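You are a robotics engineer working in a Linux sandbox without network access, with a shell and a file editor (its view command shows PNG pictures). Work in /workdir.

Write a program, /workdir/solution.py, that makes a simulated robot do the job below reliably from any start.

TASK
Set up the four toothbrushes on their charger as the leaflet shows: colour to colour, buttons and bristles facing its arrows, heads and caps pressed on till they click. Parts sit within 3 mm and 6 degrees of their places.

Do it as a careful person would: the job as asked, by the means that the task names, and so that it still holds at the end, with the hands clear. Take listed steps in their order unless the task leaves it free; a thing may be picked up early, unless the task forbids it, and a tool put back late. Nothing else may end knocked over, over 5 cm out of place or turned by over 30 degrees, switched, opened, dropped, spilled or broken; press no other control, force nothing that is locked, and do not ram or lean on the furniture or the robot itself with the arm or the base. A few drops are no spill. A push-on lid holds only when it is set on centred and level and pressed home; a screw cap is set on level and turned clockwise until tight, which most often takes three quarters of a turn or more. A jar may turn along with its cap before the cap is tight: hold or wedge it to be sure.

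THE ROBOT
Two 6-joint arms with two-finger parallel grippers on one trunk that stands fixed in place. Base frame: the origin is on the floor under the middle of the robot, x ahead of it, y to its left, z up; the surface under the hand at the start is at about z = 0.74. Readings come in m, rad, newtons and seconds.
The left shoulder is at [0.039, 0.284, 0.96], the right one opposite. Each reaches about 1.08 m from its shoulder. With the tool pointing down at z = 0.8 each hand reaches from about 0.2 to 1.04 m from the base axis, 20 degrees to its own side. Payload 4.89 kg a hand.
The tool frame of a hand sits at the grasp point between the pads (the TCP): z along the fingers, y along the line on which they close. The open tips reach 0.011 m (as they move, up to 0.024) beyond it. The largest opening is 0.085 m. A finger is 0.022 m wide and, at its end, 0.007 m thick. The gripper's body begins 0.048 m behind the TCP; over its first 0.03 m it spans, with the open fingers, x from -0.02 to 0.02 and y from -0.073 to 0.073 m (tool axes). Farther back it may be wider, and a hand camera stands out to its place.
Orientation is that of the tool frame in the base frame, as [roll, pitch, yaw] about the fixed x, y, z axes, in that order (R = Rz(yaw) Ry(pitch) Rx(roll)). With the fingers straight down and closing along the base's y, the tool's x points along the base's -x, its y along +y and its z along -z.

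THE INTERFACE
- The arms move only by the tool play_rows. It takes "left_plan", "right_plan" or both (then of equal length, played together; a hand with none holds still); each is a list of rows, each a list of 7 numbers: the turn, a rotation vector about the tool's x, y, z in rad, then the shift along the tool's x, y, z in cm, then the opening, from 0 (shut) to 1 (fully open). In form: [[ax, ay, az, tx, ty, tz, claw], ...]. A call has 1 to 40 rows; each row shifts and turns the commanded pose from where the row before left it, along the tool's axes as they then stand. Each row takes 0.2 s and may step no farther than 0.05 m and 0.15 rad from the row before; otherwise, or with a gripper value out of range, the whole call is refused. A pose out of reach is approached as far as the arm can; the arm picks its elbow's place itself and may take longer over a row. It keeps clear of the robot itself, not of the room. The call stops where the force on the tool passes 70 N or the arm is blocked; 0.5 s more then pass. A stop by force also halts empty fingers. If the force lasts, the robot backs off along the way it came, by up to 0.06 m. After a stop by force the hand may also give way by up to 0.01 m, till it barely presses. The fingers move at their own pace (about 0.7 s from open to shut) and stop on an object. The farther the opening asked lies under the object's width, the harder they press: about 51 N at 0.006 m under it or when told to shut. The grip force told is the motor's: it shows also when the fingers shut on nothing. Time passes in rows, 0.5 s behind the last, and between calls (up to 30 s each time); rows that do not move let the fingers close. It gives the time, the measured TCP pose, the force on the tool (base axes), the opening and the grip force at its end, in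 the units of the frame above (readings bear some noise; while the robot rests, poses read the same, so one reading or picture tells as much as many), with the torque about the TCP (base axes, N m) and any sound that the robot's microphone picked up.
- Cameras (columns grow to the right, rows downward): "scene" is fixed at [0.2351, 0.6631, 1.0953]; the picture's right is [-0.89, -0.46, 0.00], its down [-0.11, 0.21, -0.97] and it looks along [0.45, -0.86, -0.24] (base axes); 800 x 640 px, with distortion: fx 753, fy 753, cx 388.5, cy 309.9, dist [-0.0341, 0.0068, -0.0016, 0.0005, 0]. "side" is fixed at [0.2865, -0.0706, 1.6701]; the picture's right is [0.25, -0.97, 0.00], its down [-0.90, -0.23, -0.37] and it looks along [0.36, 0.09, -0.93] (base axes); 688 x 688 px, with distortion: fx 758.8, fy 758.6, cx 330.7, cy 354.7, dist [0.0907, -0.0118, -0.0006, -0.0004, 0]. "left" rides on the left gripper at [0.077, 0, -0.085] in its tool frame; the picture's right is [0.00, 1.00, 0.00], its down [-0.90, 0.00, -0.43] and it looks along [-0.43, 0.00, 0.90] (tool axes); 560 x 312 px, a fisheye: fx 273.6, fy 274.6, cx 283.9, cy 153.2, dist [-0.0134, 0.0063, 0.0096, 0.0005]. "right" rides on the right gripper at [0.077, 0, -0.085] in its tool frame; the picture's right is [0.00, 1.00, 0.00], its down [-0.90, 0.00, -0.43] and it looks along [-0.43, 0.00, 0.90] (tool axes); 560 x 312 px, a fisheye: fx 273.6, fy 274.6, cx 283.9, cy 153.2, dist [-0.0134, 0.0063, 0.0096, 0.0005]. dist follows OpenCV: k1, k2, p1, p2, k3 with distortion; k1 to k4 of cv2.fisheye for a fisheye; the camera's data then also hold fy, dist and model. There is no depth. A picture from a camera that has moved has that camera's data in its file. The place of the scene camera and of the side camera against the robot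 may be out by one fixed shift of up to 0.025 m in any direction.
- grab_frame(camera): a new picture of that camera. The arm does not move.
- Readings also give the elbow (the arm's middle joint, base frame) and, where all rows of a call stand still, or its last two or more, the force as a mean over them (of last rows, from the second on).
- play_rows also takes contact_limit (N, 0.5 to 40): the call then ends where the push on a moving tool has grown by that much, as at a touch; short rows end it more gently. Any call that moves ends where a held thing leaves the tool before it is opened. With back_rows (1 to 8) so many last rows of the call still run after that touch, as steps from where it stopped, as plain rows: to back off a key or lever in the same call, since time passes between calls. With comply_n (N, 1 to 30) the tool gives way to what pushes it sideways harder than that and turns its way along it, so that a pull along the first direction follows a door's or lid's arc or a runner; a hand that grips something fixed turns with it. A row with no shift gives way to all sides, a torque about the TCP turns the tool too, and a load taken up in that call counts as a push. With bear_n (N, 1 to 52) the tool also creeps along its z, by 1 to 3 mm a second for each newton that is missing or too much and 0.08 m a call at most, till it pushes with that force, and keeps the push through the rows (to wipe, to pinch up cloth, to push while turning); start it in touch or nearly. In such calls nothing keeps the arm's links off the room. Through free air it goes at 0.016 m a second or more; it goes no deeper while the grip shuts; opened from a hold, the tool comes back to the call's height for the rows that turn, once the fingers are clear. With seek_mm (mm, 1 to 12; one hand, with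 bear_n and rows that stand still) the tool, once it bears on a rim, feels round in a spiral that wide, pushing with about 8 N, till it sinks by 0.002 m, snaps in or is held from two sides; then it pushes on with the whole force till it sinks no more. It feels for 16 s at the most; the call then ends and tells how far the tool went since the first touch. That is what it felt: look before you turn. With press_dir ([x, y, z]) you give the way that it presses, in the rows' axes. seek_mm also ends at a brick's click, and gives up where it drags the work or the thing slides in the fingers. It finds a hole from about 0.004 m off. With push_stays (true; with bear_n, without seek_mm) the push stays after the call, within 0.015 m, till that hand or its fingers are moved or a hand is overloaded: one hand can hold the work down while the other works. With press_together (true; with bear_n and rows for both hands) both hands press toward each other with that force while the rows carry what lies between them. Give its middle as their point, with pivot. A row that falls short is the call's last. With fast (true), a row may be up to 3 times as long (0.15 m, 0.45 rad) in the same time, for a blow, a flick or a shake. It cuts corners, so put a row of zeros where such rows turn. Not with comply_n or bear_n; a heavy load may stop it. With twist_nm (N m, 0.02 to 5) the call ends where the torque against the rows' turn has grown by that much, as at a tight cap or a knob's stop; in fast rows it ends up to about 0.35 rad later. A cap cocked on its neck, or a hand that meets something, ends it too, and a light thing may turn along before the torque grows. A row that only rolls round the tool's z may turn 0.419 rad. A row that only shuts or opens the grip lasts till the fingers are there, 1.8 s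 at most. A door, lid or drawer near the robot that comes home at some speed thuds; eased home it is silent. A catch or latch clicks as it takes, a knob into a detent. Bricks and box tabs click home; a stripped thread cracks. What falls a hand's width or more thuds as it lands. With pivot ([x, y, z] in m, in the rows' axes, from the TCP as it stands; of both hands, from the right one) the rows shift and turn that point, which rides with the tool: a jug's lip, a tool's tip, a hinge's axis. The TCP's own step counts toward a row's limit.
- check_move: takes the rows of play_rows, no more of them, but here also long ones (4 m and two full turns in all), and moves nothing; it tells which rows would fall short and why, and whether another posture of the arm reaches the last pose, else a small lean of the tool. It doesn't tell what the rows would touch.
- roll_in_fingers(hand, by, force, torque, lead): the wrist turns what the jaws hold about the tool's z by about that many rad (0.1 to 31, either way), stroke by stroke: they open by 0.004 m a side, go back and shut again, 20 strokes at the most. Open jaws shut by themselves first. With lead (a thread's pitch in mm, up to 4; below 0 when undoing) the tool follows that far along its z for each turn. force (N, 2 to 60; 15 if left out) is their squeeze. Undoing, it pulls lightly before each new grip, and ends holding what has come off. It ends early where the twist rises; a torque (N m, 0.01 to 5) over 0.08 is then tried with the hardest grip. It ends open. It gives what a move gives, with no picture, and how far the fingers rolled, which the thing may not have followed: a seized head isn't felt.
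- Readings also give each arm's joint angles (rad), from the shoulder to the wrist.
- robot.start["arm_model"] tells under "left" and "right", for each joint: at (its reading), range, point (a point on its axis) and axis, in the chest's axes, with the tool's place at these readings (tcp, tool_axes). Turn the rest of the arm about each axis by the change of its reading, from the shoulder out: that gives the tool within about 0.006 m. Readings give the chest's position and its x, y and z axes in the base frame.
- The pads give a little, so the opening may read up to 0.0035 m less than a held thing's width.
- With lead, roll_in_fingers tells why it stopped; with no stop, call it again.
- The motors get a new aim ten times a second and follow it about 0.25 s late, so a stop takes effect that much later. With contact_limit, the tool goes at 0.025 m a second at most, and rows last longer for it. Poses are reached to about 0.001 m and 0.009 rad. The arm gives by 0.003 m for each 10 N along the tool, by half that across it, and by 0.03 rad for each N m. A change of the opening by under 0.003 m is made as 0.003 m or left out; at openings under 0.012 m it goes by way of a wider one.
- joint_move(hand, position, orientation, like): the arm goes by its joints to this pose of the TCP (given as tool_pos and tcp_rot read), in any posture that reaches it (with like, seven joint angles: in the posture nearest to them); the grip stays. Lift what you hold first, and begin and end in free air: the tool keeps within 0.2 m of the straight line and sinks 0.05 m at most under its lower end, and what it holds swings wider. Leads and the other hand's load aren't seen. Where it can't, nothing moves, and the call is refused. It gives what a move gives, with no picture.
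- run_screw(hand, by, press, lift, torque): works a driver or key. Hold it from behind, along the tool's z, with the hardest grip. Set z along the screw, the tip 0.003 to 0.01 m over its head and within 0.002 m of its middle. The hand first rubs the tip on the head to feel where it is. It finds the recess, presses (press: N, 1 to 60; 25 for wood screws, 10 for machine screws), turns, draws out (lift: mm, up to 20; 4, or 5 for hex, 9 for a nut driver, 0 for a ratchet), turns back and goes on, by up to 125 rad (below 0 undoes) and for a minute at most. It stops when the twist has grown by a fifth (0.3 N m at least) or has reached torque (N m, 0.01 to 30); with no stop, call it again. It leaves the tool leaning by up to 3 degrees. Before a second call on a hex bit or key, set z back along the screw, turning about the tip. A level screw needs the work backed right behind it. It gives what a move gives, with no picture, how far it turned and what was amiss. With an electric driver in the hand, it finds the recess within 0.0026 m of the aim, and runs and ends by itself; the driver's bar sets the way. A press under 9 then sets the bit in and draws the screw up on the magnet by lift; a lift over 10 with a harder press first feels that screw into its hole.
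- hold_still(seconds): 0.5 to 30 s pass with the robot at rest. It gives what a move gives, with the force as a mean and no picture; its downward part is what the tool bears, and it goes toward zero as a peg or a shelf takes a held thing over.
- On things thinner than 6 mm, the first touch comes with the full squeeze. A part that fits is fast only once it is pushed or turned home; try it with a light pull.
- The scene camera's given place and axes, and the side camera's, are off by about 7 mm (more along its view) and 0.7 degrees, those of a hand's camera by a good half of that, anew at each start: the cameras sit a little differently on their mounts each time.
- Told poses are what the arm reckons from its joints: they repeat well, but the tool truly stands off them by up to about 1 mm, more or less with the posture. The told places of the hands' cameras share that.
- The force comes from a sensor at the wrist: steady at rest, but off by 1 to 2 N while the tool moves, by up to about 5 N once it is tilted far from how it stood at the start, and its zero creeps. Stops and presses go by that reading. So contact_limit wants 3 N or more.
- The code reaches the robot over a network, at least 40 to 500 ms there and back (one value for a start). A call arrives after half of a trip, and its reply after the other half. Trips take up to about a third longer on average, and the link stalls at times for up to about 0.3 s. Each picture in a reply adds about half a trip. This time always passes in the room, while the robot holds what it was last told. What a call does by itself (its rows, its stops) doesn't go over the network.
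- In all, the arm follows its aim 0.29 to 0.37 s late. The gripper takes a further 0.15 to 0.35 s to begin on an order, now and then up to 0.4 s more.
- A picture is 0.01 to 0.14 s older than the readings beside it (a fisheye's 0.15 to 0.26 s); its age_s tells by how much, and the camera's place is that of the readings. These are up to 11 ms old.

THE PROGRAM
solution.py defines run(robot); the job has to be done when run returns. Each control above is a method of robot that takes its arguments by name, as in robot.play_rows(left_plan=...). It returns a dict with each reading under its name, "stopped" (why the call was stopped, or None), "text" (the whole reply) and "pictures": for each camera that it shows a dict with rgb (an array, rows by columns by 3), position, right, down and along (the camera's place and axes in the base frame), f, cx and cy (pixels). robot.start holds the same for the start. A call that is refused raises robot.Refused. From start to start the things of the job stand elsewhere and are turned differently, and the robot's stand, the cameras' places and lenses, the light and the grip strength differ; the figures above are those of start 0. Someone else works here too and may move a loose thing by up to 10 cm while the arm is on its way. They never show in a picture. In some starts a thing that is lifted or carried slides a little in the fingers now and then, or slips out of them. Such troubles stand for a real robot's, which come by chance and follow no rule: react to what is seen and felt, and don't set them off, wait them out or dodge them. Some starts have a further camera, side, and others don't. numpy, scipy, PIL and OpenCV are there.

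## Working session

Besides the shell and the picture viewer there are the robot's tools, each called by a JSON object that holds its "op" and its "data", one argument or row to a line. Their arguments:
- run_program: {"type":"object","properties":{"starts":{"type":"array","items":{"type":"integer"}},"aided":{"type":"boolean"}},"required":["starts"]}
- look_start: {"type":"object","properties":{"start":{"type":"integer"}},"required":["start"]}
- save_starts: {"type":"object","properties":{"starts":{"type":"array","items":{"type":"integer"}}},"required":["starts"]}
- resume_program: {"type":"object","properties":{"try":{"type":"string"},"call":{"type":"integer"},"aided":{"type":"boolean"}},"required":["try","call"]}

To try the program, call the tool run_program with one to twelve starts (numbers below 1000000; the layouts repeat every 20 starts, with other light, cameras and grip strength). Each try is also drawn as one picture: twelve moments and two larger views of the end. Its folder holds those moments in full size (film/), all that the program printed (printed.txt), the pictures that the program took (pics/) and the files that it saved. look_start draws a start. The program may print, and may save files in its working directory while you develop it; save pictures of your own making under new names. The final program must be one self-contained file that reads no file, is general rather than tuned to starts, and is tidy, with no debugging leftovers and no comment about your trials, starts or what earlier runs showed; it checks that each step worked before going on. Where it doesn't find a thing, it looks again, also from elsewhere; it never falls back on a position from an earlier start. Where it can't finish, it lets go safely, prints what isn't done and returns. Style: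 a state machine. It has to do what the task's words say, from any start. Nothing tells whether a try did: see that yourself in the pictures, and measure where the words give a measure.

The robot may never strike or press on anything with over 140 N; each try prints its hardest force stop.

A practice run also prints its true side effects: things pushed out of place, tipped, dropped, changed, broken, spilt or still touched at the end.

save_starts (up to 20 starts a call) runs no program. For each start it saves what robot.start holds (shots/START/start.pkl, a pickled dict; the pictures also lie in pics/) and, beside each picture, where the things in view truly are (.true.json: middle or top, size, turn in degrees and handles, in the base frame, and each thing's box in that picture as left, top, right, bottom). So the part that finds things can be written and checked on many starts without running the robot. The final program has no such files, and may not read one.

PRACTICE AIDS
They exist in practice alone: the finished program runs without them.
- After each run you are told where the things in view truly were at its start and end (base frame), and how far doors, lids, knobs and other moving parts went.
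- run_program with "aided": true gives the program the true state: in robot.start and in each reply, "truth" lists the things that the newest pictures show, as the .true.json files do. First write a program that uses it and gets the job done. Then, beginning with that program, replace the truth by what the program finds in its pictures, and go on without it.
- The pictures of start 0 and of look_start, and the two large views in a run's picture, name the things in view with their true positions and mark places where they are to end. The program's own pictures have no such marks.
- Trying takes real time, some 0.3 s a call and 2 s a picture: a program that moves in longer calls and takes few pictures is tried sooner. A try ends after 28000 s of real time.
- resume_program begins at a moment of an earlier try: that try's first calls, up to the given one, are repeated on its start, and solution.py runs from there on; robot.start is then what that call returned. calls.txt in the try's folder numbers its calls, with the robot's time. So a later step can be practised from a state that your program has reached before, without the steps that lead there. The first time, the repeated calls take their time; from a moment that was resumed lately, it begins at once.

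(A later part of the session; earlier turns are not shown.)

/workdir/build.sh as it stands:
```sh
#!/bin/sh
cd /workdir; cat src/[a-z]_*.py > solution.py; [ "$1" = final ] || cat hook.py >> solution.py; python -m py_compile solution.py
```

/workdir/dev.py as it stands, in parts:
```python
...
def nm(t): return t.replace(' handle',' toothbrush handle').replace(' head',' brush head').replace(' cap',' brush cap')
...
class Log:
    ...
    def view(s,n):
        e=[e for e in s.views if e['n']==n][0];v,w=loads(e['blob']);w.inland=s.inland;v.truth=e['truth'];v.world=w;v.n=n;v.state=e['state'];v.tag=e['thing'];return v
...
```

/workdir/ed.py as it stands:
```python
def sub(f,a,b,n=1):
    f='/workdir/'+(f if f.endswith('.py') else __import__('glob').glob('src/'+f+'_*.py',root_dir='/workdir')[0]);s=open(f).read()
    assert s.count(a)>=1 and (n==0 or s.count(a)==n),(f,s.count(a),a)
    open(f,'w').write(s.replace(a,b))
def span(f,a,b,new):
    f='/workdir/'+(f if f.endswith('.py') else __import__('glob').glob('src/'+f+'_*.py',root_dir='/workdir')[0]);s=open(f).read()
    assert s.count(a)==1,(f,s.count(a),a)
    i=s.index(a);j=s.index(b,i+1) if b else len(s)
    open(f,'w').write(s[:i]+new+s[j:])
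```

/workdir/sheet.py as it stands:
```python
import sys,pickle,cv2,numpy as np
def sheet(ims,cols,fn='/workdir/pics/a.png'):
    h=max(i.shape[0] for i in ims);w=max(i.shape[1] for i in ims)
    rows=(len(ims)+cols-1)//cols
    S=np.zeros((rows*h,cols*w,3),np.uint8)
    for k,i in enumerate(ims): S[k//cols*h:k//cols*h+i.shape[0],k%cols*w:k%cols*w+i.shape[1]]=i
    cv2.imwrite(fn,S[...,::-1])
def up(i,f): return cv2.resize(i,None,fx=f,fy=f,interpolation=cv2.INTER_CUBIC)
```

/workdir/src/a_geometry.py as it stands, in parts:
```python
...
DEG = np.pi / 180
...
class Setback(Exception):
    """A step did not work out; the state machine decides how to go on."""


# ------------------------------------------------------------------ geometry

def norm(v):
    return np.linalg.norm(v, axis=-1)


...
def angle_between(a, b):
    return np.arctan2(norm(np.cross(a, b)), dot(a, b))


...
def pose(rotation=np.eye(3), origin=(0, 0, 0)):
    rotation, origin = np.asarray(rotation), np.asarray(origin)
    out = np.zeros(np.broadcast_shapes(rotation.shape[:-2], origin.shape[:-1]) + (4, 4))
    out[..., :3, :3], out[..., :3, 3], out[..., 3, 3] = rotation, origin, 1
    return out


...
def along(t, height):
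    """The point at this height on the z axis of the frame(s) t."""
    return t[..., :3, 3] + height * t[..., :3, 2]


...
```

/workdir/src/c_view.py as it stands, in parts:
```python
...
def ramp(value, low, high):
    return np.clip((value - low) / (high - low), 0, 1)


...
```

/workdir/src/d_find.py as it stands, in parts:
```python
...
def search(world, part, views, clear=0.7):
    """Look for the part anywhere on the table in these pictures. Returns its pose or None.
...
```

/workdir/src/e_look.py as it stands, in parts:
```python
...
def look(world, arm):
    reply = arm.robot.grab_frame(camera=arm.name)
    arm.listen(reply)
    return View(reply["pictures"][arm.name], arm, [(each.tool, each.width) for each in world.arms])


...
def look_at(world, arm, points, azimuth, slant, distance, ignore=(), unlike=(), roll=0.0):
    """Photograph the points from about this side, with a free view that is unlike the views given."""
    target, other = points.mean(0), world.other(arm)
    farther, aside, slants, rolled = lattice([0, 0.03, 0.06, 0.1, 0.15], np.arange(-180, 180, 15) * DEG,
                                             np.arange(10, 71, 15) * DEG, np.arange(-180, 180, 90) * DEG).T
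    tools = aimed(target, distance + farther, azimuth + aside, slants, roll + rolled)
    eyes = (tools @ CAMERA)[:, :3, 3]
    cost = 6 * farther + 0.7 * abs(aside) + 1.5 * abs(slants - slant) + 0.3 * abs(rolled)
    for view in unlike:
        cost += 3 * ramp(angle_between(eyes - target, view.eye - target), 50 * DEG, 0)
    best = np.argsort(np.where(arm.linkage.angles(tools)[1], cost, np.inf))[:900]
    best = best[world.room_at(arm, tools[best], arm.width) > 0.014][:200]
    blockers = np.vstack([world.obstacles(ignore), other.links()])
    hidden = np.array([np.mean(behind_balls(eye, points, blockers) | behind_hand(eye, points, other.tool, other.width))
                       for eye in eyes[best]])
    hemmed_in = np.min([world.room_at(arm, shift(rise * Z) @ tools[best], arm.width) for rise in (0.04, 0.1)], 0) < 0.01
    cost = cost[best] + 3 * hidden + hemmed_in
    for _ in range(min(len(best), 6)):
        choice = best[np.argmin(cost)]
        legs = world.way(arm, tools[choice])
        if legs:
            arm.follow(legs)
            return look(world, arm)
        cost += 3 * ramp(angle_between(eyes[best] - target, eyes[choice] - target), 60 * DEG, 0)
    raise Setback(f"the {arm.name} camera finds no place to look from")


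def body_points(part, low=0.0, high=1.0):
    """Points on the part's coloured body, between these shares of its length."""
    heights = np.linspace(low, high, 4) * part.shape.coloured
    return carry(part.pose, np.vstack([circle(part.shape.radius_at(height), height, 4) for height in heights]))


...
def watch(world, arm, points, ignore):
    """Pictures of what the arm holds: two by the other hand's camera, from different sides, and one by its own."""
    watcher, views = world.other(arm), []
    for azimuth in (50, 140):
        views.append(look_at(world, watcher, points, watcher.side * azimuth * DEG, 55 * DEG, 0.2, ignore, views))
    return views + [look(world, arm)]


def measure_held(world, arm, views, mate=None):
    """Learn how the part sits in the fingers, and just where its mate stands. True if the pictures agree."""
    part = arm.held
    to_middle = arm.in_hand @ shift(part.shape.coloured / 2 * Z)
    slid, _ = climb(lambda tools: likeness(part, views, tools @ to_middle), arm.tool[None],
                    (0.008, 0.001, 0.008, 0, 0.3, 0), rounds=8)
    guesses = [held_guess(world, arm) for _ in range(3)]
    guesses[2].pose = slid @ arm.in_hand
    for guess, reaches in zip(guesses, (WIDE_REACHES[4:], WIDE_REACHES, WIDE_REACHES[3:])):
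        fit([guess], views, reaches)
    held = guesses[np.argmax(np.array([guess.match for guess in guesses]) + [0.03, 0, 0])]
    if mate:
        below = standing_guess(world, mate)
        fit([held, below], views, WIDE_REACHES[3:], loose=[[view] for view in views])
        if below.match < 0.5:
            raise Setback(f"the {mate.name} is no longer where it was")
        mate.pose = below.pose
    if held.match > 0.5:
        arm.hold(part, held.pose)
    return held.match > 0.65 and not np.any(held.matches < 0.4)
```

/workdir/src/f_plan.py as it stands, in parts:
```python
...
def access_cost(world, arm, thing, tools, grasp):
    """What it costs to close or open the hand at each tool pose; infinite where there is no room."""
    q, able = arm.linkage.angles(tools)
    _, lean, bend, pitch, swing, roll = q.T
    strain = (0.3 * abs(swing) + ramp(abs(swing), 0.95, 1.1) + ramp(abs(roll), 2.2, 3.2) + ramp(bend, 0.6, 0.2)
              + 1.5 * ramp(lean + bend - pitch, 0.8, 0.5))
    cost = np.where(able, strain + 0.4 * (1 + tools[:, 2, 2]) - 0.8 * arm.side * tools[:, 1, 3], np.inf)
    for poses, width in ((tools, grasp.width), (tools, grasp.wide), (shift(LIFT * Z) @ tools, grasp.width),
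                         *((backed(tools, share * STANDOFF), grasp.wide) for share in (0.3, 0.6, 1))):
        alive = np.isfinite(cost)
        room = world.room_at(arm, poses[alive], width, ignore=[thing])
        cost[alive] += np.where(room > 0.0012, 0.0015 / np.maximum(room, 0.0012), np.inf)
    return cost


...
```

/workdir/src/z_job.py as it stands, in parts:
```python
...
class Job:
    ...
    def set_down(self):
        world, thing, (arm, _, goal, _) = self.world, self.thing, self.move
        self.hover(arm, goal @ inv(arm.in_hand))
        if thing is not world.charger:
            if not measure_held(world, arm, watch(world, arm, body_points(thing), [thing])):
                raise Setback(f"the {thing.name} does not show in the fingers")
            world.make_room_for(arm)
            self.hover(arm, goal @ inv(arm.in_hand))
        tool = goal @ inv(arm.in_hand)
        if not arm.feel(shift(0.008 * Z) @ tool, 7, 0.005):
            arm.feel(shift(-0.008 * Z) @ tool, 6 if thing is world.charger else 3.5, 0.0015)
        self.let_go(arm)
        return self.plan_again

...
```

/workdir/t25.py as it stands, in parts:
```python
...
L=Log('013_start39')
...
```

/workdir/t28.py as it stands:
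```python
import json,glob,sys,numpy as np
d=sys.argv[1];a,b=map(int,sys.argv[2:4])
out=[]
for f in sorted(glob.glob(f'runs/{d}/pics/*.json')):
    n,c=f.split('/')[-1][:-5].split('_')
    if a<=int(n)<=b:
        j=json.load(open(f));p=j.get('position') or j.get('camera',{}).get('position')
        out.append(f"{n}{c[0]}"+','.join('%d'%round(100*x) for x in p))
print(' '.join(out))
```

View /workdir/runs/014_start101/film.png

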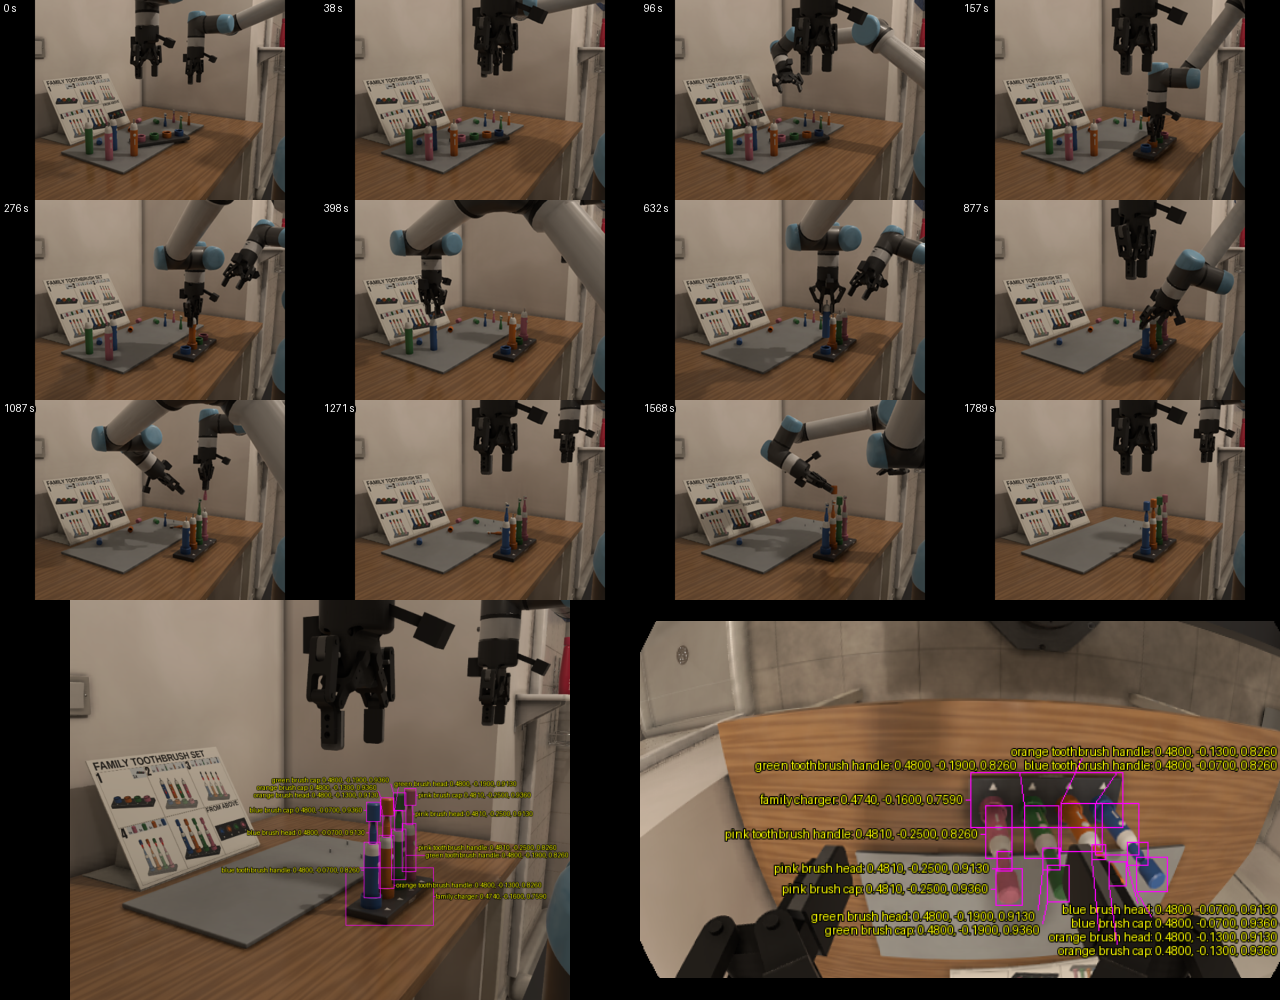

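```bash
cd /workdir && python - <<'E'
import cv2,numpy as np
d='runs/014_start101/pics/'
cv2.imwrite('pics/a.png',np.hstack([cv2.imread(d+n+'.png') for n in('283_right','285_right','286_left')]))
E
grep "measure_held" runs/015_start101/trace.txt | grep handle | cut -c1-110
cat runs/01[1235]_*/trace.txt | python -c "
import sys,re
for l in sys.stdin:
    m=re.search(r'measure_held \[(.*?)\]',l)
    if m and 'charger' not in l and min([float(x) for x in m[1].split() if x!='nan']+[1])<.5: print(l[:170].rstrip())
" | head -30; python t28.py 014_start111 500 640
```

```text
[108 291s]    fit measure_held [1.   0.84 1.  ] moved 1.0 0.4 orange handle [ 0.4795 -0.1302  0.8787] tilt 0.2
[137 370s]    fit measure_held [1.   0.83 0.96] moved 0.9 0.2 pink handle [ 0.4804 -0.2505  0.8774] tilt 0.4 y
[166 448s]    fit measure_held [0.98 0.93 0.74] moved 1.5 1.0 blue handle [ 0.4799 -0.0698  0.8781] tilt 1.1 y
[194 524s]    fit measure_held [0.97 0.88 0.91] moved 0.7 0.3 green handle [ 0.4811 -0.1911  0.8785] tilt 0.6 
[222 598s]    fit measure_held [1.   0.9  0.35] moved 0.7 2.3 orange handle [ 0.4795 -0.1306  0.8262] tilt 0.2
[254 677s]    fit measure_held [0.95 0.89 0.09] moved 0.7 0.1 green handle [ 0.4809 -0.1907  0.8262] tilt 0.1 
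[290 760s]    fit measure_held [0.95 0.84 0.15] moved 0.3 0.0 pink handle [ 0.4802 -0.2502  0.8263] tilt 0.1 y
[324 839s]    fit measure_held [0.93 0.74 0.  ] moved 1.1 3.8 blue handle [ 0.48   -0.0706  0.8261] tilt 0.3 y
[256 572s]    fit measure_held [1.   0.84 0.42] moved 1.0 0.1 orange handle [0.3796 0.05   0.8263] tilt 0.2 yaw -90.6 | err [-0.4 -1.   0.3] T 0 -90.0
[290 640s]    fit measure_held [0.95 0.77 0.04] moved 0.8 0.2 green handle [ 0.3798 -0.0093  0.8264] tilt 0.2 yaw -89.8 | err [ 0.8 -1.3  0.4] T 0 -91.0
[326 709s]    fit measure_held [0.95 0.86 0.22] moved 0.3 0.1 pink handle [ 0.3793 -0.0692  0.8264] tilt 0.1 yaw -89.2 | err [ 0.3 -0.2  0.4] T 0 -90.0
[361 776s]    fit measure_held [0.93 0.89 0.  ] moved 0.9 0.1 blue handle [0.3804 0.1115 0.8263] tilt 0.1 yaw -89.7 | err [ 0.4 -0.5  0.3] T 0 -90.0
[169 406s]    fit measure_held [0.52 0.41 0.24] moved 16.5 7.5 pink handle [0.5812 0.1455 0.8723] tilt 8.8 yaw 149.6 | err [ 0.2  4.5 37.3] T 10 -76.0
[169 406s]    fit measure_held [0.58 0.5  0.16] moved 22.2 7.8 pink handle [0.5812 0.1439 0.8614] tilt 9.2 yaw 149.6 | err [ 0.2  2.9 26.4] T 10 -76.0
[169 406s]    fit measure_held [0.58 0.49 0.16] moved 22.5 7.8 pink handle [0.5812 0.1438 0.861 ] tilt 9.1 yaw 149.6 | err [ 0.2  2.8 26. ] T 10 -76.0
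[220 558s]    fit measure_held [0.96 0.78 0.11] moved 0.8 2.4 green handle [ 0.4814 -0.1313  0.8261] tilt 0.2 yaw -92.7 | err [ 0.4 -0.3  0.1] T 0 -90.0
[256 637s]    fit measure_held [0.99 0.87 0.46] moved 0.8 2.0 orange handle [ 0.4812 -0.0712  0.8261] tilt 0.2 yaw -92.1 | err [ 0.2 -0.2  0.1] T 0 -90.0
[295 723s]    fit measure_held [0.93 0.78 0.07] moved 0.5 1.4 blue handle [ 0.481  -0.0107  0.826 ] tilt 0.2 yaw -91.8 | err [1.  0.3 0. ] T 0 -91.0
[331 799s]    fit measure_held [0.96 0.73 0.03] moved 0.7 0.1 pink handle [ 0.4816 -0.1907  0.8261] tilt 0.0 yaw -90.1 | err [0.6 0.3 0.1] T 0 -89.0
[217 572s]    fit measure_held [0.95 0.86 0.  ] moved 1.1 0.1 green handle [ 0.5444 -0.0291  0.8264] tilt 0.0 yaw -88.8 | err [ 0.4 -0.1  0.4] T 0 -89.0
[253 653s]    fit measure_held [1.   0.91 0.13] moved 1.2 0.1 orange handle [0.5431 0.0311 0.8264] tilt 0.2 yaw -89.1 | err [-0.9  0.1  0.4] T 0 -89.0
[294 750s]    fit measure_held [0.91 0.83 0.  ] moved 1.1 0.2 blue handle [0.5427 0.0908 0.8264] tilt 0.2 yaw -88.3 | err [-0.3 -0.2  0.4] T 0 -89.0
[330 828s]    fit measure_held [0.96 0.88 0.05] moved 0.3 0.1 pink handle [ 0.5455 -0.0887  0.8265] tilt 0.1 yaw -88.5 | err [-0.5  0.3  0.5] T 0 -88.0
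[252 588s]    fit measure_held [0.95 0.86 0.04] moved 0.7 2.2 green handle [ 0.4397 -0.0302  0.8261] tilt 0.0 yaw -91.2 | err [-0.3 -0.2  0.1] T 0 -90.0
[289 662s]    fit measure_held [1.   0.89 0.42] moved 0.3 2.3 orange handle [0.4398 0.0304 0.8261] tilt 0.1 yaw -92.5 | err [-0.2  0.4  0.1] T 0 -90.0
[326 736s]    fit measure_held [0.93 0.76 0.04] moved 0.9 3.2 blue handle [0.4401 0.0893 0.8262] tilt 0.0 yaw -92.9 | err [0.1 0.3 0.2] T 0 -90.0
[361 805s]    fit measure_held [0.95 0.79 0.35] moved 0.2 1.0 pink handle [ 0.4393 -0.0909  0.826 ] tilt 0.2 yaw -88.6 | err [-0.7  0.1  0. ] T 0 -90.0
[219 593s]    fit measure_held [0.96 0.84 0.  ] moved 1.0 0.3 green handle [ 0.4392 -0.07    0.8263] tilt 0.3 yaw -87.4 | err [ 0.2 -0.   0.3] T 0 -88.0
[254 678s]    fit measure_held [1.   0.86 0.  ] moved 1.1 2.3 orange handle [ 0.4394 -0.0095  0.8262] tilt 0.2 yaw -92.9 | err [-0.6  0.5  0.2] T 0 -90.0
[292 777s]    fit measure_held [0.93 0.75 0.  ] moved 1.3 2.5 blue handle [0.4399 0.05   0.8262] tilt 0.2 yaw -93.4 | err [-0.1 -0.   0.2] T 0 -91.0
[328 860s]    fit measure_held [0.95 0.77 0.04] moved 0.5 0.1 pink handle [ 0.4394 -0.1291  0.8264] tilt 0.1 yaw -90.5 | err [0.4 0.9 0.4] T 0 -90.0
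[219 580s]    fit measure_held [0.95 0.81 0.18] moved 0.4 1.6 green handle [ 0.4407 -0.1502  0.8261] tilt 0.2 yaw -92.8 | err [-0.3 -0.2  0.1] T 0 -90.0
[253 663s]    fit measure_held [1.   0.87 0.35] moved 0.6 2.6 orange handle [ 0.44   -0.09    0.8261] tilt 0.2 yaw -93.0 | err [-0.   0.   0.1] T 0 -90.0
[377 952s]    fit measure_held [0.95 0.8  0.25] moved 0.2 0.1 pink handle [ 0.4399 -0.2098  0.8262] tilt 0.1 yaw -90.4 | err [-0.1  0.2  0.2] T 0 -90.0
[219 644s]    fit measure_held [1.   0.9  0.29] moved 0.7 2.7 orange handle [0.4199 0.03   0.826 ] tilt 0.2 yaw -92.9 | err [-0.1 -0.   0. ] T 0 -90.0
[258 744s]    fit measure_held [0.96 0.83 0.11] moved 0.4 3.0 green handle [ 0.4204 -0.031   0.826 ] tilt 0.1 yaw -92.8 | err [-0.6 -0.   0. ] T 0 -90.0
[294 836s]    fit measure_held [0.97 0.82 0.2 ] moved 0.6 1.0 pink handle [ 0.4208 -0.0902  0.826 ] tilt 0.0 yaw -90.7 | err [-0.2  0.8  0. ] T 0 -90.0
[330 928s]    fit measure_held [0.93 0.9  0.  ] moved 0.9 0.1 blue handle [0.4193 0.09   0.826 ] tilt 0.1 yaw -91.2 | err [-0.7 -0.   0. ] T 0 -91.0
506l84,31,98 508l55,24,98 509r66,8,92 519l82,19,85 521l66,19,85 524l74,15,93 535l21,32,121 537l44,28,114 539l67,28,114 541l60,8,111 543l46,7,117 546l33,5,116 549r28,-32,119 551r46,-25,116 553r68,-27,111 555r63,-2,113 557r51,-8,116 559r33,-4,116 562l81,-7,85 564l93,-3,92 566l81,8,85 568l81,-7,85 572l24,33,119 574l50,25,117 576l61,26,111 578l64,3,113 580l51,4,117 582l29,6,117 585r25,-26,121 587r46,-28,117 589r68,-27,112 591r67,-6,111 593r50,-5,116 595r36,-4,118 598r73,-16,89 600r75,-2,89 604r86,-16,92 623l28,28,119 625l49,28,114 627l64,31,112 629l64,3,112 631l47,4,117 633l33,3,118 636r29,-29,120 638r45,-25,114Traceback (most recent call last):
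  File "<string>", line 5, in <module>
    if m and 'charger' not in l and min([float(x) for x in m[1].split() if x!='nan']+[1])<.5: print(l[:170].rstrip())
                                                                                              ~~~~~^^^^^^^^^^^^^^^^^^
BrokenPipeError: [Errno 32] Broken pipe
```

View /workdir/pics/a.png

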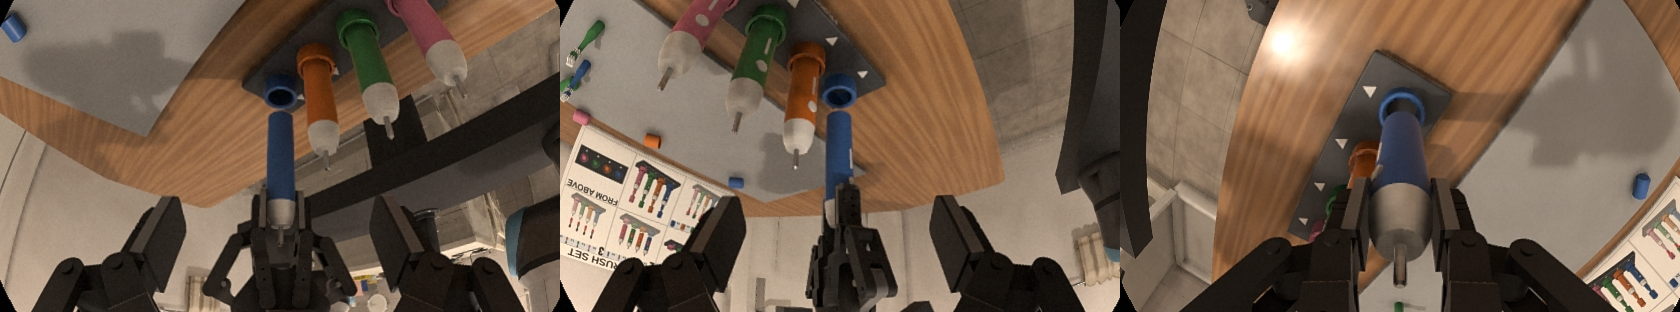

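```bash
cd /workdir && python - <<'E'
from ed import *
sub('e','''    return held.match > 0.65 and not np.any(held.matches < 0.4)''',
'''    return np.sum(held.matches > 0.75) > 1 or (held.match > 0.65 and not np.any(held.matches < 0.4))''')
sub('f','''    strain = (0.3 * abs(swing) + ramp(abs(swing), 0.95, 1.1) + ramp(abs(roll), 2.2, 3.2) + ramp(bend, 0.6, 0.2)
              + 1.5 * ramp(lean + bend - pitch, 0.8, 0.5))
''','''    near_limits = ramp(abs(swing), 0.95, 1.1) + ramp(abs(roll), 2.75, 2.9) + ramp(lean + bend - pitch, 0.8, 0.5)
    strain = 0.3 * abs(swing) + ramp(abs(roll), 2.2, 3.2) + ramp(bend, 0.6, 0.2) + 1.5 * near_limits
''')
sub('a','''how to go on."""
''','''how to go on."""


class NoView(Setback):
    """A hand's camera cannot get to a place that shows what is wanted."""
''')
sub('e','raise Setback(f"the {arm.name} camera finds no place','raise NoView(f"the {arm.name} camera finds no place')
sub('z','''            if not measure_held(world, arm, watch(world, arm, body_points(thing), [thing])):
''','''            try:
                views = watch(world, arm, body_points(thing), [thing])
            except NoView:
                views = [look(world, arm)]
            if not measure_held(world, arm, views):
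''')
E
cat > t29.py <<'E'
from dev import *
from multiprocessing import Pool
def one(r):
    r=r.split('/')[1];L=Log(r);E=L.views;out=[]
    for n,name,_ in L.states:
        if name!='set_down': continue
        es=[e for e in E if e['n']>n][:3]
        if len(es)<3 or any(e['state']!='set_down' for e in es): continue
        row=[]
        for k in (0,2):
            V=[L.view(e['n']) for e in es];w=V[-1].world
            if not isinstance(w.pegs,dict): w.pegs={}
            arm=[a for a in w.arms if a.held][0];p=arm.held;t=V[-1].truth[nm(p.name)]
            ok=measure_held(w,arm,V[k:])
            row+=[abs(angle_between(p.pose[:3,2],Z)/DEG-t['tilt']),norm(along(p.pose,p.shape.length/2)-t['centre'])*1e3,ok]
        out.append(row+[p.shape.length*1e3])
    return out
if __name__=='__main__':
    R=np.array(sum(Pool(2).map(one,sorted(glob.glob('runs/01[235]_*'))),[]))
    print(len(R),R.mean(0).round(2));print(R[np.argsort(-R[:,3]-R[:,4])[:8]].round(1))
E
./py t29.py
```

```text
32 [ 1.3   1.11  1.    1.17  1.25  1.   37.75]
[[ 0.3  0.9  1.   7.7  1.5  1.  32. ]
 [ 1.5  1.5  1.   3.3  2.1  1.  70. ]
 [ 2.7  1.6  1.   1.7  3.3  1.  70. ]
 [ 0.3  0.9  1.   2.   1.9  1.  32. ]
 [ 4.2  1.4  1.   2.4  1.1  1.  32. ]
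 [ 2.8  1.1  1.   2.2  1.1  1.  32. ]
 [ 0.6  0.9  1.   0.7  2.5  1.  32. ]
 [ 1.1  0.5  1.   0.3  2.8  1.  32. ]]
```

```bash
cd /workdir && ./build.sh final && awk 'length>120{print FNR": "length}' solution.py; grep -nE "open\(|pickle|truth|hook|import " solution.py; md5sum solution.py
```

```text
11:import itertools
12:from collections import namedtuple
14:import cv2
15:import numpy as np
16:from scipy import ndimage
17:from scipy.spatial.transform import Rotation
fdd85384d515da2e44c88883c018bb7d  solution.py
```

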